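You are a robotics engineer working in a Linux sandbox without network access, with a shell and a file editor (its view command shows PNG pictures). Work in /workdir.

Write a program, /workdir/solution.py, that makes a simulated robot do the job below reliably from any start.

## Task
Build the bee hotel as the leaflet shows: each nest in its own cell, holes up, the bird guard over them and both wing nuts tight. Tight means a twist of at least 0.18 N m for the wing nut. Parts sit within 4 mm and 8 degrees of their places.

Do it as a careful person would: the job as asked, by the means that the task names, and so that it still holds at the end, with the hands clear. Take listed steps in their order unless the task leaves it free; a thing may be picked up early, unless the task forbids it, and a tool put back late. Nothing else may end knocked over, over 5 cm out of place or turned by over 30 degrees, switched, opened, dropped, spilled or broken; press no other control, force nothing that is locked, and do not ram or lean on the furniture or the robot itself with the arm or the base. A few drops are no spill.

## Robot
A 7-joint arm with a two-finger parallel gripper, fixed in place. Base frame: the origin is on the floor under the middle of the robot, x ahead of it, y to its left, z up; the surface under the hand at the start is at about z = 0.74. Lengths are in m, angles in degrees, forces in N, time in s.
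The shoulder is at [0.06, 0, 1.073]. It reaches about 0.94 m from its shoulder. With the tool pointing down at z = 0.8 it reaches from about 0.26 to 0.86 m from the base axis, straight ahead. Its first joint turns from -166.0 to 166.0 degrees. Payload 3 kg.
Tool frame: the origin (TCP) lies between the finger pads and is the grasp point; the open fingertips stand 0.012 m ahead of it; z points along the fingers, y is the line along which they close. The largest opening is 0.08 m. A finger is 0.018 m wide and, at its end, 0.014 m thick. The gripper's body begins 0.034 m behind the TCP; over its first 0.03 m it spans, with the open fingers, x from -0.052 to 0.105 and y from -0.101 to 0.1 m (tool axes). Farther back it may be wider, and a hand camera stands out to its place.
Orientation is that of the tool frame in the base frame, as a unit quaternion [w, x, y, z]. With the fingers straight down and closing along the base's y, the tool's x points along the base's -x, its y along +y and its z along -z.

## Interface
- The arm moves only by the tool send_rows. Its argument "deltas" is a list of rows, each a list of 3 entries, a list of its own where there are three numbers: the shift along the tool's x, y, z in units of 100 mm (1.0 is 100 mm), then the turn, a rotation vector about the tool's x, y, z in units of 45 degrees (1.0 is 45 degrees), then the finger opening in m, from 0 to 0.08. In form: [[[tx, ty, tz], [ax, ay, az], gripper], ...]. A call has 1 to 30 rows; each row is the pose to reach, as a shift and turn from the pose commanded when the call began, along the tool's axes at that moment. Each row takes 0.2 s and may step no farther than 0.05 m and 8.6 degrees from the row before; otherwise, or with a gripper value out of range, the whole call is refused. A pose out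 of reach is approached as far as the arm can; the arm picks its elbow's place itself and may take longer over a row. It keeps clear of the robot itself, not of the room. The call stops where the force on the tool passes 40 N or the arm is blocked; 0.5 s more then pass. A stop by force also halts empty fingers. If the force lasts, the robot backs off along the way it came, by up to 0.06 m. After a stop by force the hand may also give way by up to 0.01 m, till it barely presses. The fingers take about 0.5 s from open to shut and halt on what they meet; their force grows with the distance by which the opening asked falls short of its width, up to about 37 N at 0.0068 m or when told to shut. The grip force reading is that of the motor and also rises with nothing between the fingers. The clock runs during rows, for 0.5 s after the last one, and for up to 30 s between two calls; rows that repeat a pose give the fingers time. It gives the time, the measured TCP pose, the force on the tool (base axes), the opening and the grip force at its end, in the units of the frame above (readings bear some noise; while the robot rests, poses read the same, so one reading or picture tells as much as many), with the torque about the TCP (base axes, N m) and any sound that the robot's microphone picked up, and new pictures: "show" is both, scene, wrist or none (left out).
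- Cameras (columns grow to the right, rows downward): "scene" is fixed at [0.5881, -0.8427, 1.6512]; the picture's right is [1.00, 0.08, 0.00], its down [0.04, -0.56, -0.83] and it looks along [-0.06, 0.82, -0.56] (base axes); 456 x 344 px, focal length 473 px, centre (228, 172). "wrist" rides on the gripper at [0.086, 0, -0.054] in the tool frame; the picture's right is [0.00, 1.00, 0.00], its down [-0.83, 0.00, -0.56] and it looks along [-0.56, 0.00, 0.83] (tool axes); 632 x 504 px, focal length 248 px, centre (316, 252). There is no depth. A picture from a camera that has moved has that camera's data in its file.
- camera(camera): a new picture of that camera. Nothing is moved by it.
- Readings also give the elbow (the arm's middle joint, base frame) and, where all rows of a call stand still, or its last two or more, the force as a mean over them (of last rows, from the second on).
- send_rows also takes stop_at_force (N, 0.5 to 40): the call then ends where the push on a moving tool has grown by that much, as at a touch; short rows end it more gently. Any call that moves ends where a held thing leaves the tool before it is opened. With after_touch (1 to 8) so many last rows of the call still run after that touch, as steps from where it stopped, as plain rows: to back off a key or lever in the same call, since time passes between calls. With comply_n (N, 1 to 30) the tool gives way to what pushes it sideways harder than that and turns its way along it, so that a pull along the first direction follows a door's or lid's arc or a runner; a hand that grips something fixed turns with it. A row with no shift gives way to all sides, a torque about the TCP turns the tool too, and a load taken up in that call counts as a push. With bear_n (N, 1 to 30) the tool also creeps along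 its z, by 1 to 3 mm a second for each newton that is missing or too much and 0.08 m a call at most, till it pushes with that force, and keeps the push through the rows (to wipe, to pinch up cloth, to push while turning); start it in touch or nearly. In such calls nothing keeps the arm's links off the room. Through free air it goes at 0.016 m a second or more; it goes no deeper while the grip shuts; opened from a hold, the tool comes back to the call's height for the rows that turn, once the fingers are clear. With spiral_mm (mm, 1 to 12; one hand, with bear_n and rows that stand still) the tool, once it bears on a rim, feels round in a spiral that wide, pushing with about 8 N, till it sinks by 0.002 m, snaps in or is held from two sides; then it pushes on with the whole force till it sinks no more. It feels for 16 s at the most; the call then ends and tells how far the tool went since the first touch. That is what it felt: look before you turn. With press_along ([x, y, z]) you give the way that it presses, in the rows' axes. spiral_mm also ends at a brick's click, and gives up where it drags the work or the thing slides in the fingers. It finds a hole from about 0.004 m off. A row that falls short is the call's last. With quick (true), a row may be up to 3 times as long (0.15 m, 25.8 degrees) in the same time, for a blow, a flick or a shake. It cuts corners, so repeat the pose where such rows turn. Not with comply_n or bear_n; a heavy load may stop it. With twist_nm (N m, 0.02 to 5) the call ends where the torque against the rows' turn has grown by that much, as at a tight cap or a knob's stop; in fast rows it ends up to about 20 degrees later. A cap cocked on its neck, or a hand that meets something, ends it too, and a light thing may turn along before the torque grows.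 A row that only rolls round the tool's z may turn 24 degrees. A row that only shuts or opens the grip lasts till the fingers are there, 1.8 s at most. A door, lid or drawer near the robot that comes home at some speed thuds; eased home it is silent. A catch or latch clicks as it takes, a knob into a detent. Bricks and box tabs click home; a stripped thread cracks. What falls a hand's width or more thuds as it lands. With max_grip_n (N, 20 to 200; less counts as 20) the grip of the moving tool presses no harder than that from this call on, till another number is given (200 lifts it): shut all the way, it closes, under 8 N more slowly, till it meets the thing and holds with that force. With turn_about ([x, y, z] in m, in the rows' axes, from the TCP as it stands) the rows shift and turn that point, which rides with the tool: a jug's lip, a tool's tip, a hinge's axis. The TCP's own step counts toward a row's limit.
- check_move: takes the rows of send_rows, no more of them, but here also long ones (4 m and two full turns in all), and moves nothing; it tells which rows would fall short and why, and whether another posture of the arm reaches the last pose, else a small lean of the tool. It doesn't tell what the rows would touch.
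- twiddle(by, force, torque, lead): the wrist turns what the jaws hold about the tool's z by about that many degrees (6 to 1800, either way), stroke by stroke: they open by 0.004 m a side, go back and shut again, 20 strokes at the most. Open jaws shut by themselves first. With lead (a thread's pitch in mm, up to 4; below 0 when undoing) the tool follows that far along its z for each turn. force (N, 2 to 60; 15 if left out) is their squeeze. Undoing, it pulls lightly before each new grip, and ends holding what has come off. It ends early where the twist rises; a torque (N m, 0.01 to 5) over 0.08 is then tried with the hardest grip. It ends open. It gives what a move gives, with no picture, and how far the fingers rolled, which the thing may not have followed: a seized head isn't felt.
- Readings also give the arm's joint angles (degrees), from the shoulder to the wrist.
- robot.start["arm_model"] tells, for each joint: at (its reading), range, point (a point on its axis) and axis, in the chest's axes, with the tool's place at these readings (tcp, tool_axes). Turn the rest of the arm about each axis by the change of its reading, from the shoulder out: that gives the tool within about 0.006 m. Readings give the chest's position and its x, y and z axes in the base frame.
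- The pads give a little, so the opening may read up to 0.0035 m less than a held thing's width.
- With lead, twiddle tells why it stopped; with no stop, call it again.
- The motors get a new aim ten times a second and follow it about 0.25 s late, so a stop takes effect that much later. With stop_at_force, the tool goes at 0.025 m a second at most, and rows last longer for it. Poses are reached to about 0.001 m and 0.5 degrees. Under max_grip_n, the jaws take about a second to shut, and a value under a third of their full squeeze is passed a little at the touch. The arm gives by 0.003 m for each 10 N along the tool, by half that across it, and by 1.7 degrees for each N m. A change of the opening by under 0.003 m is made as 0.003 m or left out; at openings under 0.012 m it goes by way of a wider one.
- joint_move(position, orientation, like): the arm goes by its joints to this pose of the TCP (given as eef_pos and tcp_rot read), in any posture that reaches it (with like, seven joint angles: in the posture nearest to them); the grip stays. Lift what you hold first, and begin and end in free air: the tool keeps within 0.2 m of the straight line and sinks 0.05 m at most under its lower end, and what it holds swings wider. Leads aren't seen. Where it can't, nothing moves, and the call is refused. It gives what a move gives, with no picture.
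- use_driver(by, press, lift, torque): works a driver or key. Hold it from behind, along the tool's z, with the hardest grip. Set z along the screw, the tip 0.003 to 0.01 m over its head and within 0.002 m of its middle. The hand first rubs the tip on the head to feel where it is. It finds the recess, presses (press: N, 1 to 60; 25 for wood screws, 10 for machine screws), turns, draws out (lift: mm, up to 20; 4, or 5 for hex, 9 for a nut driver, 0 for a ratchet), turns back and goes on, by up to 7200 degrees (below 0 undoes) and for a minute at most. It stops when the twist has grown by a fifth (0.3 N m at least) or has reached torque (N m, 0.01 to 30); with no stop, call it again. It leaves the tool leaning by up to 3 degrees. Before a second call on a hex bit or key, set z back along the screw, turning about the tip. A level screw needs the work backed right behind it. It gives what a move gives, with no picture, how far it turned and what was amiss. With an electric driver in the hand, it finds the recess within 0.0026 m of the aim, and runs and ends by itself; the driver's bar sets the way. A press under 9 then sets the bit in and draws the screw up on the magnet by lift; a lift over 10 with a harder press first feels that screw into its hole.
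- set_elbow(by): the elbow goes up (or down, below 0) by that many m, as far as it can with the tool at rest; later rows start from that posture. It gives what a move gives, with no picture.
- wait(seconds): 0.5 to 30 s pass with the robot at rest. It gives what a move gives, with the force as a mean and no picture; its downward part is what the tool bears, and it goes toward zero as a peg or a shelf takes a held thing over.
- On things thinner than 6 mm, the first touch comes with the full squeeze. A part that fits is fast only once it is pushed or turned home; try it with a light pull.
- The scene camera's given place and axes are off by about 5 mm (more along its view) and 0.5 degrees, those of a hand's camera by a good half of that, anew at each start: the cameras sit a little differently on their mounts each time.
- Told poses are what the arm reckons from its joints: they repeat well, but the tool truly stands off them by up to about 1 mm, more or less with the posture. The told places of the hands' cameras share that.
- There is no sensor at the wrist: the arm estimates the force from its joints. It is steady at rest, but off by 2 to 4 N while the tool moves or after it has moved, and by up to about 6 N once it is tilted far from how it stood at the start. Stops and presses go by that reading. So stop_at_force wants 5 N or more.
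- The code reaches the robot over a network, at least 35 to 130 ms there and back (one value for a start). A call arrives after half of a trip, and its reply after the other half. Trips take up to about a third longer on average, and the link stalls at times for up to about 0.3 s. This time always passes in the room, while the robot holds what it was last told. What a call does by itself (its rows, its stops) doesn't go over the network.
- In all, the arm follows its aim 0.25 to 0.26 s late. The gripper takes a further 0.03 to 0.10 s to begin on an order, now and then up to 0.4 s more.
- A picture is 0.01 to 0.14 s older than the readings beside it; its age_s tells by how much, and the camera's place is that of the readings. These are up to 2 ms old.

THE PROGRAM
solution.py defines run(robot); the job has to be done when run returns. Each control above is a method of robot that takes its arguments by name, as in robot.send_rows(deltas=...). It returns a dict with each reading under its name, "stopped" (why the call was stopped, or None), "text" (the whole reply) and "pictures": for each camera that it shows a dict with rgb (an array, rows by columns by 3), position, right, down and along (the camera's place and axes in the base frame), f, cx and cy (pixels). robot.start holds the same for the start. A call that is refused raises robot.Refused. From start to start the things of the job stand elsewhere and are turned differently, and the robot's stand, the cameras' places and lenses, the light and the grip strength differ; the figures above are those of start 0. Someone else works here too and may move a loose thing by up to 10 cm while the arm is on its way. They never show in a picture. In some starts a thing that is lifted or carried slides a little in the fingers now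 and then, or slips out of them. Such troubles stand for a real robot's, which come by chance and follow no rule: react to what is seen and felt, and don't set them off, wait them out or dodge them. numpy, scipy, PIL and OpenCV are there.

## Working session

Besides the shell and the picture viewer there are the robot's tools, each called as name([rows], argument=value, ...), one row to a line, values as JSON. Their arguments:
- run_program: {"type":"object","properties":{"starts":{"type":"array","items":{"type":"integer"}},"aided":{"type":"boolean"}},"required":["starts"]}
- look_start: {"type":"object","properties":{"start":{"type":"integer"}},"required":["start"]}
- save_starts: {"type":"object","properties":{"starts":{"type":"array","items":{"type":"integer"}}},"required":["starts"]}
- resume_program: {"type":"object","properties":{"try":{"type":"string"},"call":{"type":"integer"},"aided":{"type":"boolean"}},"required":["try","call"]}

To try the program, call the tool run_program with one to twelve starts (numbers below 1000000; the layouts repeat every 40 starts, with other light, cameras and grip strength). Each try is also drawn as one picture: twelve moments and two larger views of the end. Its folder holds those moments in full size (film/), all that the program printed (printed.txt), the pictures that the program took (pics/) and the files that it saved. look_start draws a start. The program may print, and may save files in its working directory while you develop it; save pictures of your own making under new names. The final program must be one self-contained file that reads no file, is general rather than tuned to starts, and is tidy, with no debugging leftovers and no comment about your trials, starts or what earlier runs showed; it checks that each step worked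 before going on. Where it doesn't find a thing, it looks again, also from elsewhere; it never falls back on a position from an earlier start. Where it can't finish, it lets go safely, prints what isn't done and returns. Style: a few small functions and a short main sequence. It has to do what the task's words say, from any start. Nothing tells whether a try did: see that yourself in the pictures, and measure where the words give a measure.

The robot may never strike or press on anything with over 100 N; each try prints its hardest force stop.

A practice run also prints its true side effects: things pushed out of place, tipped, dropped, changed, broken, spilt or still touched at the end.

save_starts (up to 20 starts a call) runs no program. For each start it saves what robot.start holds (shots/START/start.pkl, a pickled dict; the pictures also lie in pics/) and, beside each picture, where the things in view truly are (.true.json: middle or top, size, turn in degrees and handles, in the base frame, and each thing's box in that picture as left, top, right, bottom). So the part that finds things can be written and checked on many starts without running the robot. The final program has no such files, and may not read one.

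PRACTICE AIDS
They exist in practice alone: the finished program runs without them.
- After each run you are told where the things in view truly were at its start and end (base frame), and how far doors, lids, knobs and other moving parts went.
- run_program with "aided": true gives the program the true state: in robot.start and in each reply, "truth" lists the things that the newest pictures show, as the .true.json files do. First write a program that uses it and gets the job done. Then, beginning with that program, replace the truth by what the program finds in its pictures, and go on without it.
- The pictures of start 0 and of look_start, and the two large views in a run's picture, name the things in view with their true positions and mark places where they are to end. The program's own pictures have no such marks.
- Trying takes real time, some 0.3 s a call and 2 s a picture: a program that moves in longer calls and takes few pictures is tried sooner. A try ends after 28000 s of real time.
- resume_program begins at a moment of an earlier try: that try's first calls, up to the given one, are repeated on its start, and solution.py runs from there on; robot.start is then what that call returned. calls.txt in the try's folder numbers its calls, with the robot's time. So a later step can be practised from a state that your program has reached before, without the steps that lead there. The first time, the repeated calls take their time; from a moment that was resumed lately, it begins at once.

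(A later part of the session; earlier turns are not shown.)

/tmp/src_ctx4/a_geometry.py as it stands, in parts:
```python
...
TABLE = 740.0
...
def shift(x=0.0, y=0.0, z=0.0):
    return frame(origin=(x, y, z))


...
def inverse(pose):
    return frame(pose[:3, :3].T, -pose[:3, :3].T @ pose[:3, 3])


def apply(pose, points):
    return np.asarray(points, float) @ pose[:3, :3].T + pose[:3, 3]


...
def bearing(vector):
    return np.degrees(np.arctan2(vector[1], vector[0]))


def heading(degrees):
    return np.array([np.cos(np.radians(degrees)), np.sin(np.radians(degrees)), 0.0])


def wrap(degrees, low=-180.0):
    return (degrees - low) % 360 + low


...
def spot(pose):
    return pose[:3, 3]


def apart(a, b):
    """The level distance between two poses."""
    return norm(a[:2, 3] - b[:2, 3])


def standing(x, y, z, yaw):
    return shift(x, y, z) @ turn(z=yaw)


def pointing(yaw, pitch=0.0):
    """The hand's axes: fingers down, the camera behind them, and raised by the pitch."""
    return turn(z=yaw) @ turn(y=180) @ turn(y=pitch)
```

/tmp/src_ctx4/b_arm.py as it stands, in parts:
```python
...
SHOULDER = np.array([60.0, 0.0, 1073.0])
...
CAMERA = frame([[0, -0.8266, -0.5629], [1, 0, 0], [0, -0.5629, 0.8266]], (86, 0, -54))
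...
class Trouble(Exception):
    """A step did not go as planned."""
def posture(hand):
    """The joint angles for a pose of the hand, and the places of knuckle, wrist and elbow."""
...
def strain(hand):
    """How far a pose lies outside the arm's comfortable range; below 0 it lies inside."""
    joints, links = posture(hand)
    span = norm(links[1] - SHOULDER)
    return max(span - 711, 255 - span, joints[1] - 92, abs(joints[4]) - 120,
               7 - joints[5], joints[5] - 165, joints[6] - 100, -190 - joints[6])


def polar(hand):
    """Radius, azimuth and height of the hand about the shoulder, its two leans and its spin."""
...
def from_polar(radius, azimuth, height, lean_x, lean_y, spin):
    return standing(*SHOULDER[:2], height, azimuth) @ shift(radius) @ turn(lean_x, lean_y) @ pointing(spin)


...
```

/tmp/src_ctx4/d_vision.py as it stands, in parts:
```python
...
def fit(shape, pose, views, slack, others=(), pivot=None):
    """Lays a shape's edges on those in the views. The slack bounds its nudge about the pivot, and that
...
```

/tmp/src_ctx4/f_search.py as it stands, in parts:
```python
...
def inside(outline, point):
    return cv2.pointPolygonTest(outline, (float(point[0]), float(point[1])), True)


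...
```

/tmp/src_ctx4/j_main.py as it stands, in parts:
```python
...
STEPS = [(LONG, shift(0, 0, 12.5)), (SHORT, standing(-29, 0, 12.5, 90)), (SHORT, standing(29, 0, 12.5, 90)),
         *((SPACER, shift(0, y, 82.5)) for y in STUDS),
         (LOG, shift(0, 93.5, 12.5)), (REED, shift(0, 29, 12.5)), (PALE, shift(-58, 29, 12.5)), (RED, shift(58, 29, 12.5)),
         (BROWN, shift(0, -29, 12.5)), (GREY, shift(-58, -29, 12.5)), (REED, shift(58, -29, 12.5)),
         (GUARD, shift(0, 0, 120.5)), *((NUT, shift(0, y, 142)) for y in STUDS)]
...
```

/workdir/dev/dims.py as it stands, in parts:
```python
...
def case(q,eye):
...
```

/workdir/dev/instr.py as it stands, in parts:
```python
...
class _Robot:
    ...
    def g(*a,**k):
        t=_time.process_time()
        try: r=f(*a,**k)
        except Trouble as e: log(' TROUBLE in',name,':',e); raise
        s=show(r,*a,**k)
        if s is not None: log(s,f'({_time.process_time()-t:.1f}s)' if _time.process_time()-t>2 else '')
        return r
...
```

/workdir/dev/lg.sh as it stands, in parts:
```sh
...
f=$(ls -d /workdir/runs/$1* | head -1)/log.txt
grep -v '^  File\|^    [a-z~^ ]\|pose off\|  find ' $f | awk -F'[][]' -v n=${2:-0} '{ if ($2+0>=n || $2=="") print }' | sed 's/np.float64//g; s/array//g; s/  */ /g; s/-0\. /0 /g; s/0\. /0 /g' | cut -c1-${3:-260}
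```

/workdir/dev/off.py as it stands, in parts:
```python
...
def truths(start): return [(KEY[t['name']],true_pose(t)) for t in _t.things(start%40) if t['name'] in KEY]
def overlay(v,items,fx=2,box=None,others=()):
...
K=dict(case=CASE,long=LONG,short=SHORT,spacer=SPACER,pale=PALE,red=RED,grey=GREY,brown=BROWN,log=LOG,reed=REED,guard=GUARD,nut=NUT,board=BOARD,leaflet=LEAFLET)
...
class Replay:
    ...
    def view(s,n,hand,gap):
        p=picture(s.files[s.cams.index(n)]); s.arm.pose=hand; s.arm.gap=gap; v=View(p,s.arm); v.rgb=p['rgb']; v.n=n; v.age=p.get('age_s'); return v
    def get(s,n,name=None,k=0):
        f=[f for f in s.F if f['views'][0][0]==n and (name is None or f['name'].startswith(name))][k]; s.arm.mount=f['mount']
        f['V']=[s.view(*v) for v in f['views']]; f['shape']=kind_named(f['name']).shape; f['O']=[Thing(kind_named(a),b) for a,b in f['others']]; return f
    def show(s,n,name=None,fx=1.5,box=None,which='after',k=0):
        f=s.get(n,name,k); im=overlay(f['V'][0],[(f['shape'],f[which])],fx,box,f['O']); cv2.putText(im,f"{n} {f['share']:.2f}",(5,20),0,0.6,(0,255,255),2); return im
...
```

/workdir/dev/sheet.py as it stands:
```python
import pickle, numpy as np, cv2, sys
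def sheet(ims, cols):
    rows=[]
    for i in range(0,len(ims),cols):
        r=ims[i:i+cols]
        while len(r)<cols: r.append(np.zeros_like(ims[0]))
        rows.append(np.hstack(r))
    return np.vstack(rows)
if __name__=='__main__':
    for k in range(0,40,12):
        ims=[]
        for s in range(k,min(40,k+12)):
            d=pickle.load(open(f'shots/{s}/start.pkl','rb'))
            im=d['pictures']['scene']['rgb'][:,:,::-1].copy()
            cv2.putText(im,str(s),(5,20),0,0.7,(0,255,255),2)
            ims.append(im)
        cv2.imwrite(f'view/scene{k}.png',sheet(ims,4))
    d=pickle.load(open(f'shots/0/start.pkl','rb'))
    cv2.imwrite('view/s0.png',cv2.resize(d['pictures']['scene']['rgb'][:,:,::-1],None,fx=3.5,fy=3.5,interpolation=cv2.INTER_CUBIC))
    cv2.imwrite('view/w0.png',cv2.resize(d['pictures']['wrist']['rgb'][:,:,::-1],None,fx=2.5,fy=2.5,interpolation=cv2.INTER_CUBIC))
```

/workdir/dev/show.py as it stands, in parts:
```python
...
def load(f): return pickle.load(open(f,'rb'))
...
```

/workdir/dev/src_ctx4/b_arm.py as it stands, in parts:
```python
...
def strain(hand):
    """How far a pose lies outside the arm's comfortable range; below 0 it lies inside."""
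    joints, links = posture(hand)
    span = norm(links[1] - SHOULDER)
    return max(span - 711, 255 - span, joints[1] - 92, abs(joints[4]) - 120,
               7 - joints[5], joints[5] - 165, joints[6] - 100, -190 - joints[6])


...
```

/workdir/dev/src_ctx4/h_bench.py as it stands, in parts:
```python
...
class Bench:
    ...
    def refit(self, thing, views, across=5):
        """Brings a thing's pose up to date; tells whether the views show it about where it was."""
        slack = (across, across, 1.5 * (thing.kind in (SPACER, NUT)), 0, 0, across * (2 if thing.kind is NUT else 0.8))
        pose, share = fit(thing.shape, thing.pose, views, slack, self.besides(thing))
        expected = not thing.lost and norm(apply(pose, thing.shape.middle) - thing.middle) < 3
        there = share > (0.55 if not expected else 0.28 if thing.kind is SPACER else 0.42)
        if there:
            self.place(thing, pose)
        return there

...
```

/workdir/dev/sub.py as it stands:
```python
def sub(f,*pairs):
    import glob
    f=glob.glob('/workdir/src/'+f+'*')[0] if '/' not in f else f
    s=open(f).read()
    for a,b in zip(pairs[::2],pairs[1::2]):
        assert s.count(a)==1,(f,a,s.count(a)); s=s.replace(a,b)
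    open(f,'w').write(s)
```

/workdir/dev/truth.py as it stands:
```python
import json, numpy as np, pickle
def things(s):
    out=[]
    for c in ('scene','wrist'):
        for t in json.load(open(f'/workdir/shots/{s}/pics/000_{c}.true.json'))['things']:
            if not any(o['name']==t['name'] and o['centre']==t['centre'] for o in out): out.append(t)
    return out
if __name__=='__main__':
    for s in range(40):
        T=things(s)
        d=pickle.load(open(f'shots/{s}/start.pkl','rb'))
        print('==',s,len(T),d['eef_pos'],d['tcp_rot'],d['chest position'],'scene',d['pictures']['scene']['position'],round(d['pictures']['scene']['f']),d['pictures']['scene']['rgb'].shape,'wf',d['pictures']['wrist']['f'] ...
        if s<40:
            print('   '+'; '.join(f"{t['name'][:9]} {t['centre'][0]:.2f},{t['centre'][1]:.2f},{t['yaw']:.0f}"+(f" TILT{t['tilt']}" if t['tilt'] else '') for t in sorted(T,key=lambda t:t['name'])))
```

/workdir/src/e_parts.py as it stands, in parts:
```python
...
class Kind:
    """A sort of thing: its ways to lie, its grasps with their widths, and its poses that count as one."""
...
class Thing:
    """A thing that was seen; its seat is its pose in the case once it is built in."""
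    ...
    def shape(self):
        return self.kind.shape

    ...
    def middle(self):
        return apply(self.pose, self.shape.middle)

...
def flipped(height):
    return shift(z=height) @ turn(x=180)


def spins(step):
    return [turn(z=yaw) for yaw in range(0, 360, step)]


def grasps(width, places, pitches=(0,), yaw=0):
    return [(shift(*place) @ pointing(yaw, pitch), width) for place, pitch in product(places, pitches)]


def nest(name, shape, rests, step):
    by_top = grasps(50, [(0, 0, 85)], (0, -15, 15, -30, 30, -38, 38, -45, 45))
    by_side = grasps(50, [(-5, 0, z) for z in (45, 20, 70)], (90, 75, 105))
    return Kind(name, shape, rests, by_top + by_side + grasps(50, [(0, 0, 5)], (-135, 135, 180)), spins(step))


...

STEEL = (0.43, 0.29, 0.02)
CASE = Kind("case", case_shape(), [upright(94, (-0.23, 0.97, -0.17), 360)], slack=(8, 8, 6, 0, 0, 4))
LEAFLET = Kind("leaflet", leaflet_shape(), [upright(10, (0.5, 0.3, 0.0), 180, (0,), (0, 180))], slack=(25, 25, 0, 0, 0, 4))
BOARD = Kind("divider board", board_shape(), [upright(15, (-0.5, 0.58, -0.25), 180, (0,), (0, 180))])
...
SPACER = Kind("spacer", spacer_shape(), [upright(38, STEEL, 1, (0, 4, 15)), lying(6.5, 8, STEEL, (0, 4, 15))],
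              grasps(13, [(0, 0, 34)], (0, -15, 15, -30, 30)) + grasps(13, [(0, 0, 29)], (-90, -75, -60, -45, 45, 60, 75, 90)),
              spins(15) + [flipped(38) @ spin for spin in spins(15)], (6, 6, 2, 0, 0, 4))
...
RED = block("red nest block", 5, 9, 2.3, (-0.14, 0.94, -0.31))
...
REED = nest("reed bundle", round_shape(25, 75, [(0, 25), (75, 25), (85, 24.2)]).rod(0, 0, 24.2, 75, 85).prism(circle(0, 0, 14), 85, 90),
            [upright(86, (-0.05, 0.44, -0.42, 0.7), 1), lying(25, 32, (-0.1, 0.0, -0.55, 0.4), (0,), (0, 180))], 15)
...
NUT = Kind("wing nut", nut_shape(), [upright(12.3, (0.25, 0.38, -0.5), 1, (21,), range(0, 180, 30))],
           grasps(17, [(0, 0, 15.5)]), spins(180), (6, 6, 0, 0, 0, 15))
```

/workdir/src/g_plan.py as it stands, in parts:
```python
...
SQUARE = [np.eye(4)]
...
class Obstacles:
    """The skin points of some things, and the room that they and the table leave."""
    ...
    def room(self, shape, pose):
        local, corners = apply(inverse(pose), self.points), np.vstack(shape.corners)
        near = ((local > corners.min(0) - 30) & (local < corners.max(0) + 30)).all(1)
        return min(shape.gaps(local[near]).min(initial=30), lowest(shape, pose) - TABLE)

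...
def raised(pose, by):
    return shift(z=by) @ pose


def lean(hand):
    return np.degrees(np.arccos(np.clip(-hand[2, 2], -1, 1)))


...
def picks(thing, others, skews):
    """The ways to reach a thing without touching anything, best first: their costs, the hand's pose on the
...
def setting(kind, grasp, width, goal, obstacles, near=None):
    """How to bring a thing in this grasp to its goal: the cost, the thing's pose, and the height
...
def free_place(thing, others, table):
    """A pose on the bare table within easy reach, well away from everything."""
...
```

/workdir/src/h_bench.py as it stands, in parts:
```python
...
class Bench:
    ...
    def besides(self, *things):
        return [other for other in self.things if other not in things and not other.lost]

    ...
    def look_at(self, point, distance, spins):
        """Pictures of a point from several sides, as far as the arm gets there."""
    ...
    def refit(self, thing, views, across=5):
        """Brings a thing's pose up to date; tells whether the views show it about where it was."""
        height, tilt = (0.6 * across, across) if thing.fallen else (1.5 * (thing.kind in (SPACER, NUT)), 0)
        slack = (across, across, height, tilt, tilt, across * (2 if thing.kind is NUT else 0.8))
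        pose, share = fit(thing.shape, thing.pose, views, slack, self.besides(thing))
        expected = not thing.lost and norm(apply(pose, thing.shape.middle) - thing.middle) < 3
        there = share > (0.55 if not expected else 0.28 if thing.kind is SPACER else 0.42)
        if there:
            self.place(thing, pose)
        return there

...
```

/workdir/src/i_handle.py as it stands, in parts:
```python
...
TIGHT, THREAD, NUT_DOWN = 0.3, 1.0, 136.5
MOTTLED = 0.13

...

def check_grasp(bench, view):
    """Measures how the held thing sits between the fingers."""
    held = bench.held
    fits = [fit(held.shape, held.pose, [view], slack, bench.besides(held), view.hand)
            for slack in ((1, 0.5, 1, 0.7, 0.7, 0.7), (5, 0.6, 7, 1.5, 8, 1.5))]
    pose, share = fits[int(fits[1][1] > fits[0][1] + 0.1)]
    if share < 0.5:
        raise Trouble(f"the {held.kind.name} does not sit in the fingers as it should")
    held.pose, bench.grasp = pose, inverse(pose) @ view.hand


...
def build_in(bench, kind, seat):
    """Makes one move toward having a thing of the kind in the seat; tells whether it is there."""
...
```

```bash
cd /workdir && grep -v '^  File\|^    [a-z~^ ]\|pose off\|feel True\|grip' runs/024_start4/log.txt | sed -n '/DEV DROP/,$p' | sed 's/np.float64//g; s/array//g; s/  */ /g; s/-0\. /0 /g; s/0\. /0 /g' | cut -c1-170 | head -120
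```

```text
[35] === DEV DROP nest log
[35] TROUBLE in build_in : dev drop
[41] TRUE off nest log [-82.17 0.32 -59. ] at [0.658, 0.578, 0.765] tilt 90
[43] TRUE off nest log [-82.17 0.32 -59. ] at [0.658, 0.578, 0.765] tilt 90
[45] TRUE off nest log [-82.17 0.32 -59. ] at [0.658, 0.578, 0.765] tilt 90
[45] fit nest log 0.12 [-4.68 -3.2 0 0 0 -0.34] [41, 43, 45]
[45] fit pale nest block 0.81 [ 0.32 0.52 0 0 0 0.01] [41, 43, 45]
[45] fit red nest block 0.85 [ 0.06 0.32 0 0 0 -0.05] [41, 43, 45]
[45] find nest log (([660., 578., 765.]), (0.0)) [(0.44, 0.66, 0.82), (0.09, 0.37, 0.49), (0.06, 0.4, 0.4)]
[45] reviewed [740.17 577.68 864. ] lost [] 
[45] === recovered 
[49] fit nest log 0.90 [-0.45 0.49 -1.06 2.61 0.68 0.31] [47, 49]
[49] mottle 0.130 view 47 facing 0.03 
[49] mottle 0.586 view 49 facing 0.71 
[49] plan nest log NONE 
[49] plan nest log NONE 
[49] plan nest log NONE 
[49] plan nest log [833.14 44.01 758.95 -3.08 -15.33 -21.7 ] g [-5. 0 45.] w 50 
[51] fit nest log 0.99 [0 0.1 -1.51 7.59 0 -0.23] [51]
[54] fit nest log 0.81 [-0.48 0.09 2.12 0.57 -0.61 -0.09] [54]
[54] fit nest log 0.82 [-0.24 -0.3 0.33 -0.07 -0.03 -0.01] [54, 51]
[62] TRUE held nest log err(tool) [-3.15 0.08 2.91] tilt 86 believed 89.8
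[62] fit nest log hand 0.32 [-1.93 0.26 -1.04 0.18 0.36 0.46] [62]
[62] fit nest log hand 0.47 [-3.67 0.24 4.34 0.31 4.22 1.01] [62]
[62] TROUBLE in line_up : the nest log does not sit in the fingers as it should
[62] TROUBLE in set_aside : the nest log does not sit in the fingers as it should
[62] TROUBLE in build_in : the nest log does not sit in the fingers as it should
[67] CALL send_rows {'stop_at_force': 8.0} | eef_pos: [0.5091, -0.4979, 0.7618] ; ft_force: [-0.8, 0.2, -1.4] ; opening: 0.0496 ; j: [-51.5, 48.0, 1.3, 94.1, 21.5, 41.3, 
[67] feel False left [0.79 0.02 4.9 ] 
[69] put down 
[76] fit nest log 0.82 [ 0.01 4.06 -3.81 -0.52 0.83 -0.86] [72, 74, 76]
[76] reviewed [ 476.21 -528.59 781.01] lost [] 
[76] === recovered 
[79] TRUE off nest log [70.91 31.83 2.01] at [0.58, -0.462, 0.765] tilt 90
[83] TRUE off nest log [70.91 31.83 2.01] at [0.58, -0.462, 0.765] tilt 90
[83] fit nest log 0.17 [ 0.47 1.62 -0.62 -0.38 -0.26 -1.72] [79, 83]
[83] TROUBLE in set_aside : the nest log is not where it was
[83] TROUBLE in build_in : the nest log is not where it was
[87] TRUE off nest log [70.91 31.83 2.01] at [0.58, -0.462, 0.765] tilt 90
[89] TRUE off nest log [70.91 31.83 2.01] at [0.58, -0.462, 0.765] tilt 90
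[91] TRUE off nest log [70.91 31.83 2.01] at [0.58, -0.462, 0.765] tilt 90
[91] fit nest log 0.19 [ 0.65 -0.57 -0.5 -0.38 0.37 -0.87] [87, 89, 91]
[91] fit wing nut 0.87 [-0.48 0.57 -1.49 0 0 0.73] [87, 89, 91]
[91] fit wing nut 0.91 [-0.16 0.49 -1.64 0 0 0.72] [87, 89, 91]
[91] fit spacer 0.91 [-0.52 0.57 -0.94 0 0 0 ] [87, 89, 91]
[91] find nest log (([ 581., -461., 765.]), (0.0)) [(0.43, 0.72, 0.77), (0.08, 0.39, 0.45), (0.08, 0.38, 0.45)]
[91] reviewed [ 580.54 -426.88 845.72] lost [] 
[91] === recovered 
[97] fit nest log 0.69 [-0.52 -0.9 -1.57 0.2 -0.16 0.01] [94, 97]
[97] mottle 0.117 view 94 facing 0.70 
[97] mottle 0.578 view 97 facing 0.70 
[97] plan nest log [692.76 -44.93 763.25 45.2 -2.14 -92.77] g [0 0 85.] w 50 
[100] fit nest log 0.86 [ 0.05 -0.02 -0.51 -0.69 0.76 0.02] [100]
[103] fit nest log 0.91 [-0.55 -0.15 0.82 0.21 -0.22 0.06] [103]
[103] fit nest log 0.88 [ 0.4 0.2 -0.71 -0.26 0.29 -0.12] [103, 100]
[111] TRUE held nest log err(tool) [ 1.66 -0.14 -1.47] tilt 1 believed 0.0
[111] fit nest log hand 0.83 [-0.23 0.22 -1.61 0.24 0.39 -0.23] [111]
[111] fit nest log hand 0.83 [-0.46 0.24 -1.94 0.28 0.44 -0.24] [111]
[113] TRUE held nest log err(tool) [ 1.79 -0.29 0.34] tilt 0 believed 0.0
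[113] fit nest log hand 0.87 [-0.69 0.03 -0.72 0.04 0.08 -0.04] [113]
[113] fit nest log hand 0.87 [-0.97 0.06 -0.86 0.06 0.26 -0.05] [113]
[114] lined up rise 1 [670.89 -47.95 828.87 32.33 -31.94 44.8 ] in case [-158.28 -572.29 0 0 0 -3.58] 
[117] === set_aside nest log True fallen False 
[117] === build_in nest log False t=241.9 
[117] plan nest log [670 -48. 825. 0 0 45.] g [ 0 0 85.] w 50 
[119] fit nest log 0.94 [-0.21 -0.15 0 0 0 3.26] [119]
[121] fit nest log 0.88 [ 0.19 0.33 0 0 0 0.25] [121]
[121] fit nest log 0.87 [-0.12 -0.12 0 0 0 -0.05] [121, 119]
[128] TRUE held nest log err(tool) [0.49 0.16 0.26] tilt 0 believed 0.0
[128] fit nest log hand 0.74 [-0.49 0.13 0.38 0.27 0.07 0.01] [128]
[128] fit nest log hand 0.73 [-0.54 0.15 0.41 0.29 0.13 0.06] [128]
[128] fit case 0.96 [-0.05 0.03 0 0 0 -0.05] [128]
[130] TRUE held nest log err(tool) [ 1.1 0.53 -0.14] tilt 0 believed 0.0
[130] fit nest log hand 0.80 [-0.2 0.04 0.03 0.05 0.18 0.05] [130]
[130] fit nest log hand 0.80 [-0.23 0.05 0.05 0.07 0.24 0.15] [130]
[130] fit case 0.87 [ 0.1 0.24 0 0 0 0.08] [130]
[131] lined up rise 11 [623.1 15.74 925.07 0 0 44.93] in case [ 0 93.5 12.5 0 0 60 ] 
[135] fit nest log 0.87 [ 1.21 -0.73 -0.31 -0.91 0.36 3.55] [135]
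[135] === build_in nest log True t=271.0 
[135] plan reed bundle [736.77 51.85 825. 0 0 38.15] g [ 0 0 85.] w 50 
[137] fit reed bundle 0.71 [-0.71 -0.13 0 0 0 0 ] [137]
[139] fit reed bundle 0.73 [-0.15 1.23 0 0 0 0 ] [139]
[139] fit reed bundle 0.66 [-0.01 -0.32 0 0 0 0 ] [139, 137]
[146] === DEV DROP reed bundle
[146] TROUBLE in build_in : dev drop
[151] TRUE off reed bundle [ -7.25 -67.56 -91.5 ] at [0.507, 0.535, 0.764] tilt 91
[153] TRUE off reed bundle [ -7.25 -67.56 -91.5 ] at [0.507, 0.535, 0.764] tilt 91
[155] TRUE off reed bundle [ -7.25 -67.56 -91.5 ] at [0.507, 0.535, 0.764] tilt 91
[155] fit red nest block 0.90 [-0.19 0.14 0 0 0 0.02] [151, 153, 155]
[155] fit grey nest block 0.83 [-0.03 0.32 0 0 0 -0.09] [151, 153, 155]
[155] fit reed bundle 0.19 [ 0.29 -0.45 -0.28 -0.61 2.8 1.2 ] [151, 153, 155]
[155] find reed bundle (([508., 542., 765.]), (-0.0)) [(0.19, 0.66, 0.54), (0.17, 0.66, 0.5), (0.06, 0.39, 0.39)]
[155] reviewed [514.25 580.18 888.65] lost [] 
[155] === recovered 
[155] plan reed bundle [583.98 30.08 825. 0 0 44.93] g [ 0 0 85.] w 50 
[157] TRUE off reed bundle [-1.07 -6.86 -1. ] at [0.507, 0.535, 0.764] tilt 91
[157] fit reed bundle 0.72 [ 0.87 0.49 0 0 0 0 ] [157]
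[159] TRUE off reed bundle [-1.07 -6.86 -1. ] at [0.507, 0.535, 0.764] tilt 91
[159] fit reed bundle 0.67 [-0.43 0.54 0 0 0 0 ] [159]
[159] fit reed bundle 0.67 [ 0.11 -0.05 0 0 0 0 ] [159, 157]
[166] === DEV DROP reed bundle
[166] TROUBLE in build_in : dev drop
[171] TRUE off reed bundle [-1.07 -6.86 -1. ] at [0.507, 0.535, 0.764] tilt 91
[171] TRUE off reed bundle [117.22 -4.82 -95.16] at [0.677, 0.266, 0.764] tilt 91
[173] TRUE off reed bundle [-1.07 -6.86 -1. ] at [0.507, 0.535, 0.764] tilt 91
[173] TRUE off reed bundle [117.22 -4.82 -95.16] at [0.677, 0.266, 0.764] tilt 91
[175] TRUE off reed bundle [-1.07 -6.86 -1. ] at [0.507, 0.535, 0.764] tilt 91
[175] TRUE off reed bundle [117.22 -4.82 -95.16] at [0.677, 0.266, 0.764] tilt 91
[175] fit case 0.92 [ 0.42 -0.22 0 0 0 -0.11] [171, 173, 175]
[175] fit red nest block 0.91 [-0.13 -0.48 0 0 0 0.06] [171, 173, 175]
[175] fit grey nest block 0.88 [-0.01 0.29 0 0 0 0.16] [171, 173, 175]
[175] fit brown nest block 0.90 [ 0.29 0.39 0 0 0 0.18] [171, 173, 175]
[175] fit reed bundle 0.21 [ 3.23 0.88 -2.1 -1.16 1.64 -0.53] [171, 173, 175]
[175] find reed bundle (([677., 262., 765.]), (-0.0)) [(0.17, 0.67, 0.5), (0.15, 0.67, 0.47), (0.05, 0.4, 0.35)]
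[175] reviewed [565.9 293.64 891.44] lost [] 
[175] === recovered 
[177] TRUE off reed bundle [-1.07 -6.86 -1. ] at [0.507, 0.535, 0.764] tilt 91
[180] TRUE off reed bundle [-1.07 -6.86 -1. ] at [0.507, 0.535, 0.764] tilt 91
[180] fit reed bundle 0.71 [-1.32 -6.42 -4.48 1.49 -0.22 -0.21] [177, 180]
[180] mottle 0.389 view 177 facing 0.64 
```

```bash
cd /workdir && grep -v '^  File\|^    [a-z~^ ]\|pose off\|feel True\|grip\|TRUE off' runs/024_start4/log.txt | awk -F'[][]' '$2>=180' | sed 's/np.float64//g; s/array//g; s/  */ /g; s/-0\. /0 /g; s/0\. /0 /g' | cut -c1-150 | head -48; cat > /tmp/v.py <<'E'
import sys; sys.path.insert(0,'/workdir/dev')
from off import *
R=Replay('024_start4')
ims=[R.show(62,'nest log',1.0,k=1),R.show(51,'nest log',1.0),R.show(180 if 0 else 177,'reed',1.0)]
f=R.get(177,'reed'); ims.append(overlay(f['V'][1],[(f['shape'],f['after'])],1.0))
cv2.imwrite('/tmp/o.png',np.vstack([np.hstack(ims[:2]),np.hstack(ims[2:])]))
E
python /tmp/v.py
```

```text
[180] fit reed bundle 0.71 [-1.32 -6.42 -4.48 1.49 -0.22 -0.21] [177, 180]
[180] mottle 0.389 view 177 facing 0.64 
[180] mottle 0.100 view 180 facing 0.71 
[180] plan reed bundle NONE 
[180] plan reed bundle NONE 
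[180] plan reed bundle [717.92 51.33 756.18 0.76 -1.3 34.45] g [-5. 0 20.] w 50 
[182] fit reed bundle 0.75 [ 0.57 -2.74 1.58 0.86 -0.15 0.81] [182]
[185] fit reed bundle 0.78 [-0.15 -0.13 0.54 -0.83 0.06 -0.21] [185]
[185] fit reed bundle 0.75 [ 0.04 -0.06 -0.04 0.2 -0.02 0.05] [185, 182]
[192] TRUE held reed bundle err(tool) [-2.93 0.37 -0.92] tilt 89 believed 89.9
[192] fit reed bundle hand 0.55 [ 0.46 0.37 -0.12 0.06 0.57 -0.45] [192]
[192] fit reed bundle hand 0.70 [-0.18 0.34 -0.05 0.18 1.03 -0.52] [192]
[194] TRUE held reed bundle err(tool) [-2.39 0.56 -0.9 ] tilt 90 believed 89.9
[194] fit reed bundle hand 0.69 [ 0.34 0 0.03 0 0.17 -0.02] [194]
[194] fit reed bundle hand 0.69 [ 0.27 0 0.03 0 0.14 -0.02] [194]
[195] lined up rise 1 [670.64 50.3 765.98 0 0 91.15] in case [-184.86 453.59 25. 105.06 -36.68 105.06] 
[198] === set_aside reed bundle True fallen True (2.9s)
[198] === build_in reed bundle False t=385.2 (2.9s)
[203] fit reed bundle 0.78 [ 1.05 -0.67 -2.24 0.79 1.01 0.35] [200, 203]
[203] mottle 0.430 view 200 facing 0.60 
[203] mottle 0.090 view 203 facing 0.72 
[203] plan reed bundle NONE 
[203] plan reed bundle NONE 
[203] plan reed bundle [670.29 50.19 758.32 1.28 0.04 92.16] g [-5. 0 20.] w 50 
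[206] fit reed bundle 0.72 [-0.42 0.36 -0.39 0.25 0.32 0.01] [206]
[209] fit reed bundle 0.74 [-0.58 0.03 -0.1 -0.12 -0.14 -0.19] [209]
[209] fit reed bundle 0.74 [ 0.26 -0.06 0.17 0.01 0 0.08] [209, 206]
[216] TRUE held reed bundle err(tool) [-2.21 0.71 -2.02] tilt 89 believed 89.8
[216] fit reed bundle hand 0.72 [ 0.56 0.41 -0.61 0.08 0.82 -0.25] [216]
[216] fit reed bundle hand 0.73 [ 0.7 0.41 -0.58 0.24 0.92 -0.26] [216]
[218] TRUE held reed bundle err(tool) [-2.71 0.59 -1.15] tilt 90 believed 89.9
[218] fit reed bundle hand 0.71 [0 0 0.01 0 0 0.03] [218]
[218] fit reed bundle hand 0.71 [0.01 0 0.02 0 0.01 0.03] [218]
[219] lined up rise 1 [670.7 50.34 765.4 0 0 91.44] in case [-184.86 453.59 25. 105.06 -36.68 105.06] 
[222] === set_aside reed bundle True fallen True (2.5s)
[222] === build_in reed bundle False t=426.6 (2.5s)
[227] fit reed bundle 0.79 [ 0.38 -0.44 -2.53 0.75 0.93 0.26] [224, 227]
[227] mottle 0.428 view 224 facing 0.60 
[227] mottle 0.089 view 227 facing 0.72 
[227] plan reed bundle NONE 
[227] plan reed bundle NONE 
[227] plan reed bundle [670.09 50.25 757.99 1.2 0.03 92.01] g [-5. 0 20.] w 50 
[230] fit reed bundle 0.75 [-1.06 0.74 -1.03 0.83 1.06 0.13] [230]
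[233] fit reed bundle 0.77 [-0.29 -0.04 0.81 -0.52 -0.64 -0.28] [233]
[233] fit reed bundle 0.75 [ 0.08 0.05 -0.09 0.07 0.08 0.15] [233, 230]
[240] TRUE held reed bundle err(tool) [-1.83 0.09 -1.95] tilt 89 believed 89.9
[240] fit reed bundle hand 0.68 [ 0.47 0.43 -1.05 0.08 0.87 -0.37] [240]
[240] fit reed bundle hand 0.68 [ 0.58 0.41 -1.02 0.26 0.94 -0.37] [240]
```

View /tmp/o.png

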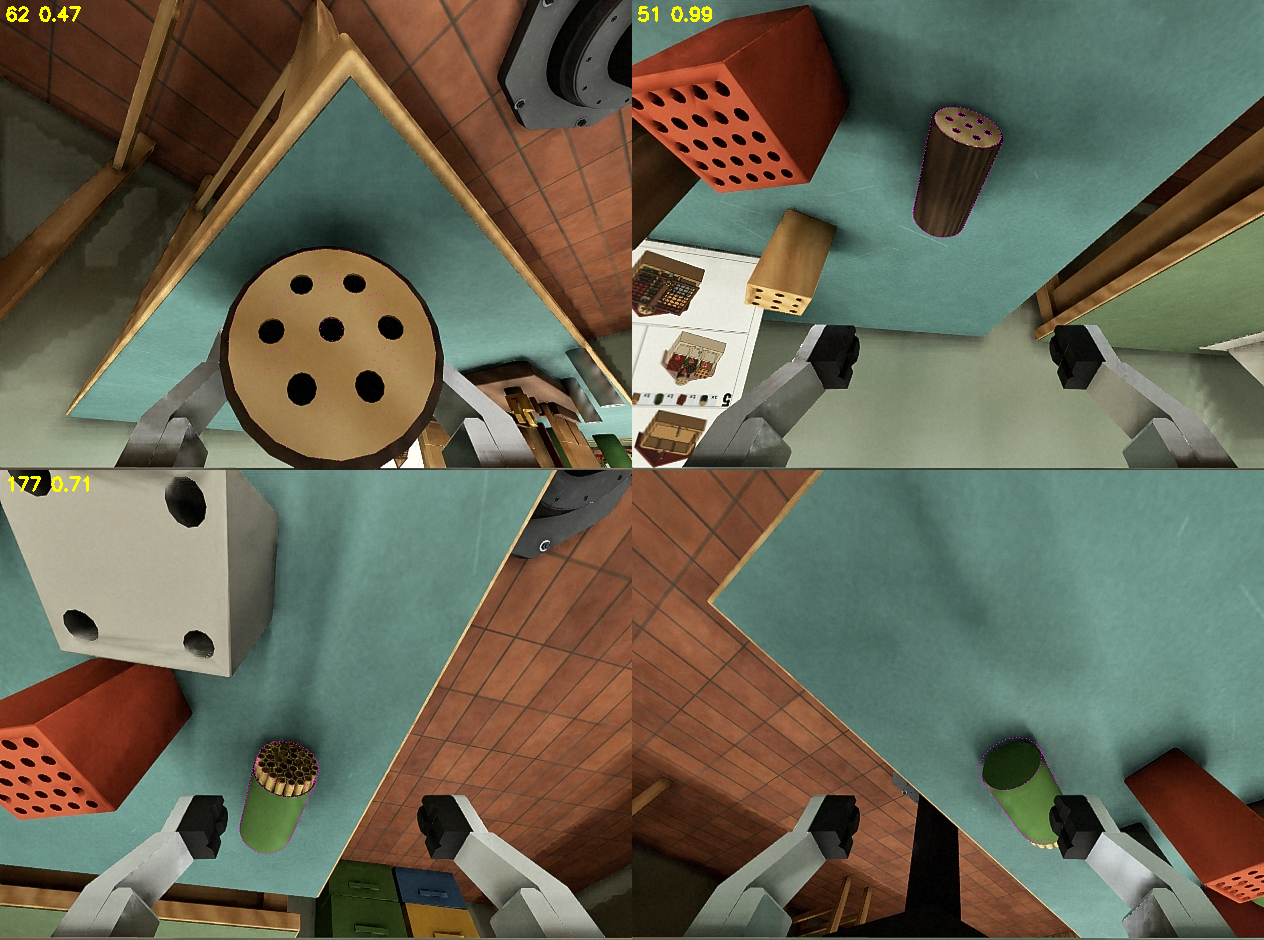

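```bash
cd /workdir && cat > /tmp/e.py <<'E'
import sys; sys.path.insert(0,'/workdir/dev')
from sub import sub
sub('e_',
'''    return Kind(name, shape, rests, by_top + by_side + grasps(50, [(0, 0, 5)], (-135, 135, 180)), spins(step))''',
'''    ways = [(end @ grasp, width) for end in (np.eye(4), flipped(90)) for grasp, width in by_top + by_side]
    return Kind(name, shape, rests, ways, spins(step))''',
'MOTTLED' if 0 else 'STEEL = (0.43','STEEL = (0.43')
sub('h_',
'''        height, tilt = (0.6 * across, across) if thing.fallen else (1.5 * (thing.kind in (SPACER, NUT)), 0)
        slack = (across, across, height, tilt, tilt, across * (2 if thing.kind is NUT else 0.8))''',
'''        slack = (across, across, 1.5 * (thing.kind in (SPACER, NUT)), 0, 0, across * (2 if thing.kind is NUT else 0.8))''')
sub('b_',
'''               7 - joints[5], joints[5] - 165, joints[6] - 100, -190 - joints[6])''',
'''               7 - joints[5], joints[5] - 165, joints[6] - 100, -190 - joints[6], abs(polar(hand)[5] - 45) - 150)''')
sub('i_','MOTTLED = 0.13','MOTTLED = 0.18',
'''def check_grasp(bench, view):
    """Measures how the held thing sits between the fingers."""
    held = bench.held
    fits = [fit(held.shape, held.pose, [view], slack, bench.besides(held), view.hand)
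            for slack in ((1, 0.5, 1, 0.7, 0.7, 0.7), (5, 0.6, 7, 1.5, 8, 1.5))]
    pose, share = fits[int(fits[1][1] > fits[0][1] + 0.1)]
    if share < 0.5:
        raise Trouble(f"the {held.kind.name} does not sit in the fingers as it should")
    held.pose, bench.grasp = pose, inverse(pose) @ view.hand
''','''def check_grasp(bench, view):
    """Measures how the held thing sits between the fingers; tells whether the view shows it."""
    held, slacks = bench.held, ((1, 0.5, 1, 0.7, 0.7, 0.7), (5, 0.6, 7, 1.5, 8, 1.5))
    pose, share = tightest_fit(held.shape, held.pose, [view], slacks, bench.besides(held), view.hand)
    if share > 0.5:
        held.pose, bench.grasp = pose, inverse(pose) @ view.hand
    return share > 0.5
''',
'''        check_grasp(bench, view)
''','''        if not check_grasp(bench, view) and on_case:
            raise Trouble(f"the {held.kind.name} does not sit in the fingers as it should")
''')
open('/workdir/src/d_vision.py','a').write('''def tightest_fit(shape, pose, views, slacks, others, pivot=None):
    """The fit with the first slack, unless a wider one meets clearly more edges."""
    fits = [fit(shape, pose, views, slack, others, pivot) for slack in slacks]
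    return fits[np.argmax([share - 0.1 * rank for rank, (_, share) in enumerate(fits)])]


''')
E
python /tmp/e.py && cat > dev/dry.py <<'E'
"""Kinematic dry run of the real handling code with true poses."""
import sys; sys.path.insert(0,'/workdir/dev')
import off; from off import *
L=pickle.load(open('/workdir/data/layouts.pkl','rb'))
def world(s):
    T=truths(s); th=[Thing(K[n],p) for n,p in T]
    for y in (-61.5,-119.5):
        p=dict(T)['long']@shift(128,y,6)
        if not any(t.kind is NUT and apart(t.pose,p)<10 for t in th): th.append(Thing(NUT,p))
    th.append(Thing(BOARD,dict(T)['long']@shift(z=-15))); th.append(Thing(LEAFLET,L[s%40]['leaflet']))
    return sorted(th,key=lambda t:t.kind is not CASE)
class DArm:
    def __init__(s,p): s.pose=p; s.aim=s.gap=80; s.mount=CAMERA; s.w=0
    def go(s,*g): s.pose=g[-1]; s.gap=s.aim or s.gap
    def feel(s,g,*a,**k): s.pose=g; return True
    def grip(s,o): s.aim=min(o,80); s.gap=s.aim or s.w-1
    def look(s): return None
class DBench(Bench):
    def __init__(s,n):
        s.things=world(n); s.case=s.things[0]; s.table=L[n%40]['table']; s.held=s.grasp=None; s.notes=[]
        s.arm=DArm(from_polar(550,polar(s.case.pose)[1],1050,0,0,45))
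    def refit(s,*a): return True
_take=off.take
def take_(b,t,reach,grasp,width):
    b.arm.w=width; p=polar(t.pose@reach); b.notes.append(f'{t.kind.name[:5]}{"~" if t.fallen else ""}(r{p[0]:.0f} l{lean(t.pose@reach):.0f} s{p[5]:.0f})'); _take(b,t,reach,grasp,width)
def holes_(b,nest):
    for end in (nest.pose,nest.pose@flipped(90)):
        target=apply(end,(0,0,170)); b.look_at(target,150,[wrap(bearing(-end[:3,2])-bearing(target-SHOULDER),-135)])
off.take=take_; off.find_holes=holes_; off.check_grasp=lambda *a:True; off.confirm=lambda *a:None
def step(b,kind,seat):
    for k in range(7):
        try:
            if off.build_in(b,kind,seat): return True
        except Trouble as e: b.notes.append('!!'+str(e)); return False
    b.notes.append('!!loop'); return False
def fall(b,t,rng):
    o=Obstacles(b.besides(t))
    for k in range(200):
        yaw=rng.uniform(0,360); c=t.middle[:2]+rng.uniform(20,85)*heading(yaw+rng.normal(0,25)-90)[:2]
        p=standing(*c,TABLE,yaw+rng.choice([0,180],p=[.8,.2]))@t.kind.rests[1].attitude@shift(z=-t.shape.middle[2])
        if o.room(t.shape,raised(p,3))>1 and inside(b.table,c)>20: t.pose=p; return True
def trial(a):
    s,i=a; b=DBench(s); rng=np.random.default_rng(s*100+i)
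    for kind,seat in STEPS[:i]:
        t=next((t for t in b.things if t.kind is kind and t.seat is None),None)
        if t: t.seat=seat; t.pose=b.case.pose@seat
    kind,seat=STEPS[i]; ts=[t for t in b.things if t.kind is kind and t.seat is None]
    if not ts or not fall(b,ts[0],rng): return None
    for t in ts[1:]: t.seat=np.eye(4)
    p=polar(shift(*ts[0].middle)); ok=step(b,kind,seat)
    return ok,f'{s}:{i} r{p[0]:.0f} '+' '.join(b.notes)
def whole(s):
    b=DBench(s); ok=all(step(b,k,seat) for k,seat in STEPS if any(t.kind is k and t.seat is None for t in b.things))
    return ok and len(b.notes)<=15,f'{s} {ok} '+' '.join(n for n in b.notes if ' l0 ' not in n)
if __name__=='__main__':
    from multiprocessing import Pool
    with Pool(os.cpu_count()) as P:
        R=P.map(whole,range(40),1) if sys.argv[1]=='whole' else P.map(trial,eval(sys.argv[1]),1)
    R=[r for r in R if r]; print(sum(r[0] for r in R),'of',len(R),'mean picks',np.mean([r[1].count('(') for r in R]).round(2))
    for ok,n in R:
        if not ok or len(sys.argv)>2: print(n[:230])
E
nproc; export OMP_NUM_THREADS=1 OPENBLAS_NUM_THREADS=1; time timeout 550 python dev/dry.py '[(s,5+(s+k*3)%7) for s in range(40) for k in range(2)]'
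```

```text
2
43 of 74 mean picks 3.89
1:6 r758 reed ~(r758 l0 s1) reed ~(r460 l0 s92) reed ~(r460 l0 s92) reed ~(r460 l0 s92) reed ~(r460 l0 s92) reed ~(r460 l0 s92) reed ~(r460 l0 s92) !!loop
1:9 r950 !!the hand can't get at the brown nest block
2:7 r455 pale ~(r443 l0 s118) pale ~(r465 l0 s99) pale ~(r465 l0 s99) pale ~(r465 l0 s99) pale ~(r465 l0 s99) pale ~(r465 l0 s99) pale ~(r465 l0 s99) !!loop
4:9 r764 brown~(r764 l0 s-7) brown~(r670 l0 s92) brown~(r670 l0 s92) brown~(r670 l0 s92) brown~(r670 l0 s92) brown~(r670 l0 s92) brown~(r670 l0 s92) !!loop
4:5 r861 nest ~(r836 l17 s192) nest ~(r610 l0 s-88) nest ~(r610 l0 s-88) nest ~(r610 l0 s-88) nest ~(r610 l0 s-88) nest ~(r610 l0 s-88) nest ~(r610 l0 s-88) !!loop
5:10 r745 grey ~(r768 l0 s21) grey ~(r670 l0 s92) grey ~(r670 l0 s92) grey ~(r670 l0 s92) grey ~(r670 l0 s92) grey ~(r670 l0 s92) grey ~(r670 l0 s92) !!loop
5:6 r801 reed ~(r792 l15 s111) reed ~(r490 l0 s92) reed ~(r490 l0 s92) reed ~(r490 l0 s92) reed ~(r490 l0 s92) reed ~(r490 l0 s92) reed ~(r490 l0 s92) !!loop
7:5 r809 nest ~(r784 l0 s1) nest ~(r550 l15 s92) nest ~(r550 l15 s92) nest ~(r550 l15 s92) nest ~(r550 l15 s92) nest ~(r550 l15 s92) nest ~(r550 l15 s92) !!loop
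7:8 r649 red n~(r674 l0 s0) red n~(r640 l0 s92) red n~(r640 l0 s92) red n~(r640 l0 s92) red n~(r640 l0 s92) red n~(r640 l0 s92) red n~(r640 l0 s92) !!loop
10:8 r853 !!the hand can't get at the red nest block
11:5 r543 nest ~(r524 l0 s137) nest ~(r670 l0 s92) nest ~(r670 l0 s92) nest ~(r670 l0 s92) nest ~(r670 l0 s92) nest ~(r670 l0 s92) nest ~(r670 l0 s92) !!loop
13:7 r879 !!the hand can't get at the pale nest block
14:5 r590 nest ~(r567 l0 s-24) nest ~(r520 l0 s-88) nest ~(r520 l0 s-88) nest ~(r520 l0 s-88) nest ~(r520 l0 s-88) nest ~(r520 l0 s-88) nest ~(r520 l0 s-88) !!loop
14:8 r646 red n~(r625 l0 s54) red n~(r520 l0 s92) red n~(r520 l0 s92) red n~(r520 l0 s92) red n~(r520 l0 s92) red n~(r520 l0 s92) red n~(r520 l0 s92) !!loop
17:8 r656 red n~(r622 l45 s191) !!there is no clear way for the arm
17:11 r461 reed ~(r456 l0 s100) reed ~(r490 l0 s92) reed ~(r490 l0 s92) reed ~(r490 l0 s92) reed ~(r490 l0 s92) reed ~(r490 l0 s92) reed ~(r490 l0 s92) !!loop
19:10 r630 grey ~(r654 l0 s15) grey ~(r640 l0 s92) grey ~(r640 l0 s92) grey ~(r640 l0 s92) grey ~(r640 l0 s92) grey ~(r640 l0 s92) grey ~(r640 l0 s92) !!loop
19:6 r418 reed ~(r439 l0 s30) reed ~(r430 l0 s93) reed ~(r430 l0 s93) reed ~(r430 l0 s93) reed ~(r430 l0 s93) reed ~(r430 l0 s93) reed ~(r430 l0 s93) !!loop
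20:7 r516 pale ~(r541 l0 s6) pale ~(r490 l0 s92) pale ~(r490 l0 s92) pale ~(r490 l0 s92) pale ~(r490 l0 s92) pale ~(r490 l0 s92) pale ~(r490 l0 s92) !!loop
21:5 r423 nest ~(r446 l0 s45) nest ~(r640 l0 s92) nest ~(r640 l0 s92) nest ~(r640 l0 s92) nest ~(r640 l0 s92) nest ~(r640 l0 s92) nest ~(r640 l0 s92) !!loop
22:9 r548 reed (r564 l0 s52) reed (r400 l0 s60) reed (r400 l0 s60) reed (r400 l0 s60) reed (r400 l0 s60) reed (r400 l0 s60) reed (r400 l0 s60) !!loop
25:5 r539 nest ~(r563 l0 s17) nest ~(r670 l0 s92) nest ~(r670 l0 s92) nest ~(r670 l0 s92) nest ~(r670 l0 s92) nest ~(r670 l0 s92) nest ~(r670 l0 s92) !!loop
28:5 r727 nest ~(r727 l0 s-99) nest ~(r642 l0 s-86) nest ~(r642 l0 s-86) nest ~(r642 l0 s-86) nest ~(r642 l0 s-86) nest ~(r642 l0 s-86) nest ~(r642 l0 s-86) !!loop
29:9 r729 brown~(r752 l0 s20) brown~(r670 l0 s92) brown~(r670 l0 s92) brown~(r670 l0 s92) brown~(r670 l0 s92) brown~(r670 l0 s92) brown~(r670 l0 s92) !!loop
30:10 r794 grey ~(r797 l6 s69) grey ~(r640 l0 s92) grey ~(r640 l0 s92) grey ~(r640 l0 s92) grey ~(r640 l0 s92) grey ~(r640 l0 s92) grey ~(r640 l0 s92) !!loop
31:11 r446 reed ~(r446 l0 s31) reed ~(r520 l0 s92) reed ~(r520 l0 s92) reed ~(r520 l0 s92) reed ~(r520 l0 s92) reed ~(r520 l0 s92) reed ~(r520 l0 s92) !!loop
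32:9 r780 brown~(r755 l0 s3) brown~(r670 l0 s92) brown~(r670 l0 s92) brown~(r670 l0 s92) brown~(r670 l0 s92) brown~(r670 l0 s92) brown~(r670 l0 s92) !!loop
35:5 r683 nest ~(r682 l9 s77) nest ~(r670 l0 s92) nest ~(r670 l0 s92) nest ~(r670 l0 s92) nest ~(r670 l0 s92) nest ~(r670 l0 s92) nest ~(r670 l0 s92) !!loop
36:9 r764 brown~(r747 l0 s50) brown~(r670 l0 s92) brown~(r640 l0 s92) brown~(r640 l0 s92) brown~(r640 l0 s92) brown~(r640 l0 s92) brown~(r640 l0 s92) !!loop
37:7 r369 pale ~(r355 l15 s120) pale ~(r580 l0 s92) pale ~(r580 l0 s92) pale ~(r580 l0 s92) pale ~(r580 l0 s92) pale ~(r580 l0 s92) pale ~(r580 l0 s92) !!loop
38:8 r823 red n~(r818 l10 s79) red n~(r670 l0 s92) red n~(r670 l0 s92) red n~(r670 l0 s92) red n~(r670 l0 s92) red n~(r670 l0 s92) red n~(r670 l0 s92) !!loop
real	5m19.354s
user	10m29.471s
sys	0m1.417s
```

```bash
cd /workdir && cat > /tmp/k.py <<'E'
import sys; sys.path.insert(0,'/workdir/dev')
from off import *
for pitch in (45,-45):
  print('pitch',pitch,' strain by spin')
  print('     ',*[f'{s:5d}' for s in range(-105,196,15)])
  for r in (400,460,520,580,640,700,760):
    print(f'{r:5d}',*[f'{max(strain(h),strain(raised(h,60))):5.0f}' for s in range(-105,196,15) for h in [shift(60+r,0,765 if pitch>0 else 825)@pointing(s,pitch)]])
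print(posture(shift(600,0,765)@pointing(-88,45))[0],posture(shift(600,0,765)@pointing(88,45))[0])
E
python /tmp/k.py
```

```text
pitch 45  strain by spin
       -105   -90   -75   -60   -45   -30   -15     0    15    30    45    60    75    90   105   120   135   150   165   180   195
  400     0   -15   -30   -45   -56   -59   -58   -57   -58   -59   -56   -52   -47   -43   -39   -21    -2    19    39    60    39
  460     0   -15   -30   -45   -54   -52   -51   -51   -51   -52   -54   -56   -51   -45   -39   -24    -5    16    38    60    38
  520     0   -15   -30   -45   -47   -45   -43   -42   -43   -45   -47   -50   -53   -47   -40   -29    -9    12    35    60    35
  580     0   -15   -30   -42   -38   -35   -32   -31   -32   -35   -38   -42   -46   -50   -41   -34   -15     6    30    60    30
  640     0   -15   -30   -32   -21     1    15    20    15     1   -21   -32   -38   -43   -43   -34   -22    -3    22    60    22
  700     0   -15   -25     6    36    60    74    79    74    60    36     6   -25   -33   -38   -35   -25   -13    -3    60     0
  760     0    -5    29    64    95   119   134   139   134   119    95    64    29    -5   -28   -33   -25   -13    -5    -1     0
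pitch -45  strain by spin
       -105   -90   -75   -60   -45   -30   -15     0    15    30    45    60    75    90   105   120   135   150   165   180   195
  400    19    23    26    27    26    21    36    60    36    12    -9   -29   -36   -35   -34   -31   -27   -22   -16   -10     0
  460    23    27    29    31    30    24    34    60    34     9   -12   -31   -41   -40   -38   -34   -29   -24   -17   -10     0
  520    26    31    34    35    34    29    30    60    30     5   -16   -34   -42   -45   -42   -38   -32   -26   -18   -10     0
  580    30    35    32    33    31    35    24    60    24    -2   -22   -34   -43   -50   -47   -42   -36   -28   -20   -10     0
  640    35    34    31    30    31    34    19    60    10   -11   -25   -35   -45   -50   -45   -39   -28    -6     9    14     9
  700    31    27    24    22    22    27    14     6    -3   -13   -25   -36   -46   -40   -33    -1    29    54    69    74    69
  760    21    19    16    13    11    15    27    -5    -6   -13   -26   -39   -35   -14    21    57    89   113   129   134   129
[-10.84  38.17   0.   115.18  56.43  55.84  31.88] [ 10.84  38.17   0.   115.18 -56.43  55.84 -31.88]
```

```bash
cd /workdir && cat > /tmp/k.py <<'E'
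import sys; sys.path.insert(0,'/workdir/dev')
from dry import *
for kind in (RED,REED):
  for r in (460,670):
    place=standing(60+r,0,TABLE,0); t=Thing(kind,place@kind.rests[1].attitude)
    P=picks(t,[],SQUARE); print(kind.name,r,len(P))
    for c,reach,g,w in P:
        if lean(t.pose@reach)>36 and abs((t.pose@reach)[2,1])<.1:
            s=setting(kind,g,w,place,Obstacles([])); print('  ',round(c),polar(t.pose@reach).round(),spot(g).round(),lean(g).round(),s and s[::2])
E
python /tmp/k.py
```

```text
red nest block 460 19
   48 [460.  -1. 765. -45.  -0.  91.] [0. 0. 5.] 135.0 None
   53 [468. -10. 765.  44.   8. -80.] [ 0.  0. 85.] 45.0 (np.float64(27.500000000000004), 1)
   55 [460.  -1. 765. -52.  -1.  91.] [0. 0. 5.] 142.0 None
   60 [468. -10. 765.  51.   9. -80.] [ 0.  0. 85.] 38.0 (np.float64(24.000000000000007), 1)
red nest block 670 19
   48 [670.  -0. 765. -45.  -0.  90.] [0. 0. 5.] 135.0 None
   54 [675.  -7. 765.  45.   6. -83.] [ 0.  0. 85.] 45.0 (np.float64(27.500000000000004), 1)
   55 [670.  -0. 765. -52.  -0.  90.] [0. 0. 5.] 142.0 None
   61 [675.  -7. 765.  52.   7. -83.] [ 0.  0. 85.] 38.0 (np.float64(24.000000000000007), 1)
reed bundle 460 32
   48 [460.  -1. 765. -45.  -0.  91.] [0. 0. 5.] 135.0 None
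   53 [468. -10. 765.  44.   8. -80.] [ 0.  0. 85.] 45.0 (np.float64(24.500000000000004), 1)
   55 [460.  -1. 765. -52.  -1.  91.] [0. 0. 5.] 142.0 None
   60 [468. -10. 765.  51.   9. -80.] [ 0.  0. 85.] 38.0 (np.float64(21.000000000000007), 1)
reed bundle 670 35
   48 [670.  -0. 765. -45.  -0.  90.] [0. 0. 5.] 135.0 None
   54 [675.  -7. 765.  45.   6. -83.] [ 0.  0. 85.] 45.0 (np.float64(24.500000000000004), 1)
   55 [670.  -0. 765. -52.  -0.  90.] [0. 0. 5.] 142.0 None
   61 [675.  -7. 765.  52.   7. -83.] [ 0.  0. 85.] 38.0 (np.float64(21.000000000000007), 1)
```

```bash
cd /workdir && cat > /tmp/k.py <<'E'
import sys; sys.path.insert(0,'/workdir/dev')
from dry import *
import dry
o=off.plan_aside; n=[0]
def pa(t,others,table):
    n[0]+=1
    if n[0]==2:
        place=free_place(t,others,table); print(polar(place),t.pose.round(2))
        for c,reach,g,w in picks(t,others,SQUARE):
          if lean(t.pose@reach)>36 and abs((t.pose@reach)[2,1])<.1:
            s=setting(t.kind,g,w,place,Obstacles(others)); print('  ',round(c),polar(t.pose@reach).round(),spot(g).round(),lean(g).round(),s and s[::2])
        sys.exit()
    return o(t,others,table)
off.plan_aside=pa
trial((7,8))
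E
python /tmp/k.py
```

```text
[640.  80. 740.   0.   0. 180.] [[ -0.    -0.17   0.98 171.13]
 [  0.    -0.98  -0.17 630.28]
 [  1.     0.     0.   765.  ]
 [  0.     0.     0.     1.  ]]
   48 [640.  80. 765. -45.  -0.  90.] [0. 0. 5.] 135.0 None
   55 [640.  80. 765. -52.  -0.  90.] [0. 0. 5.] 142.0 None
```

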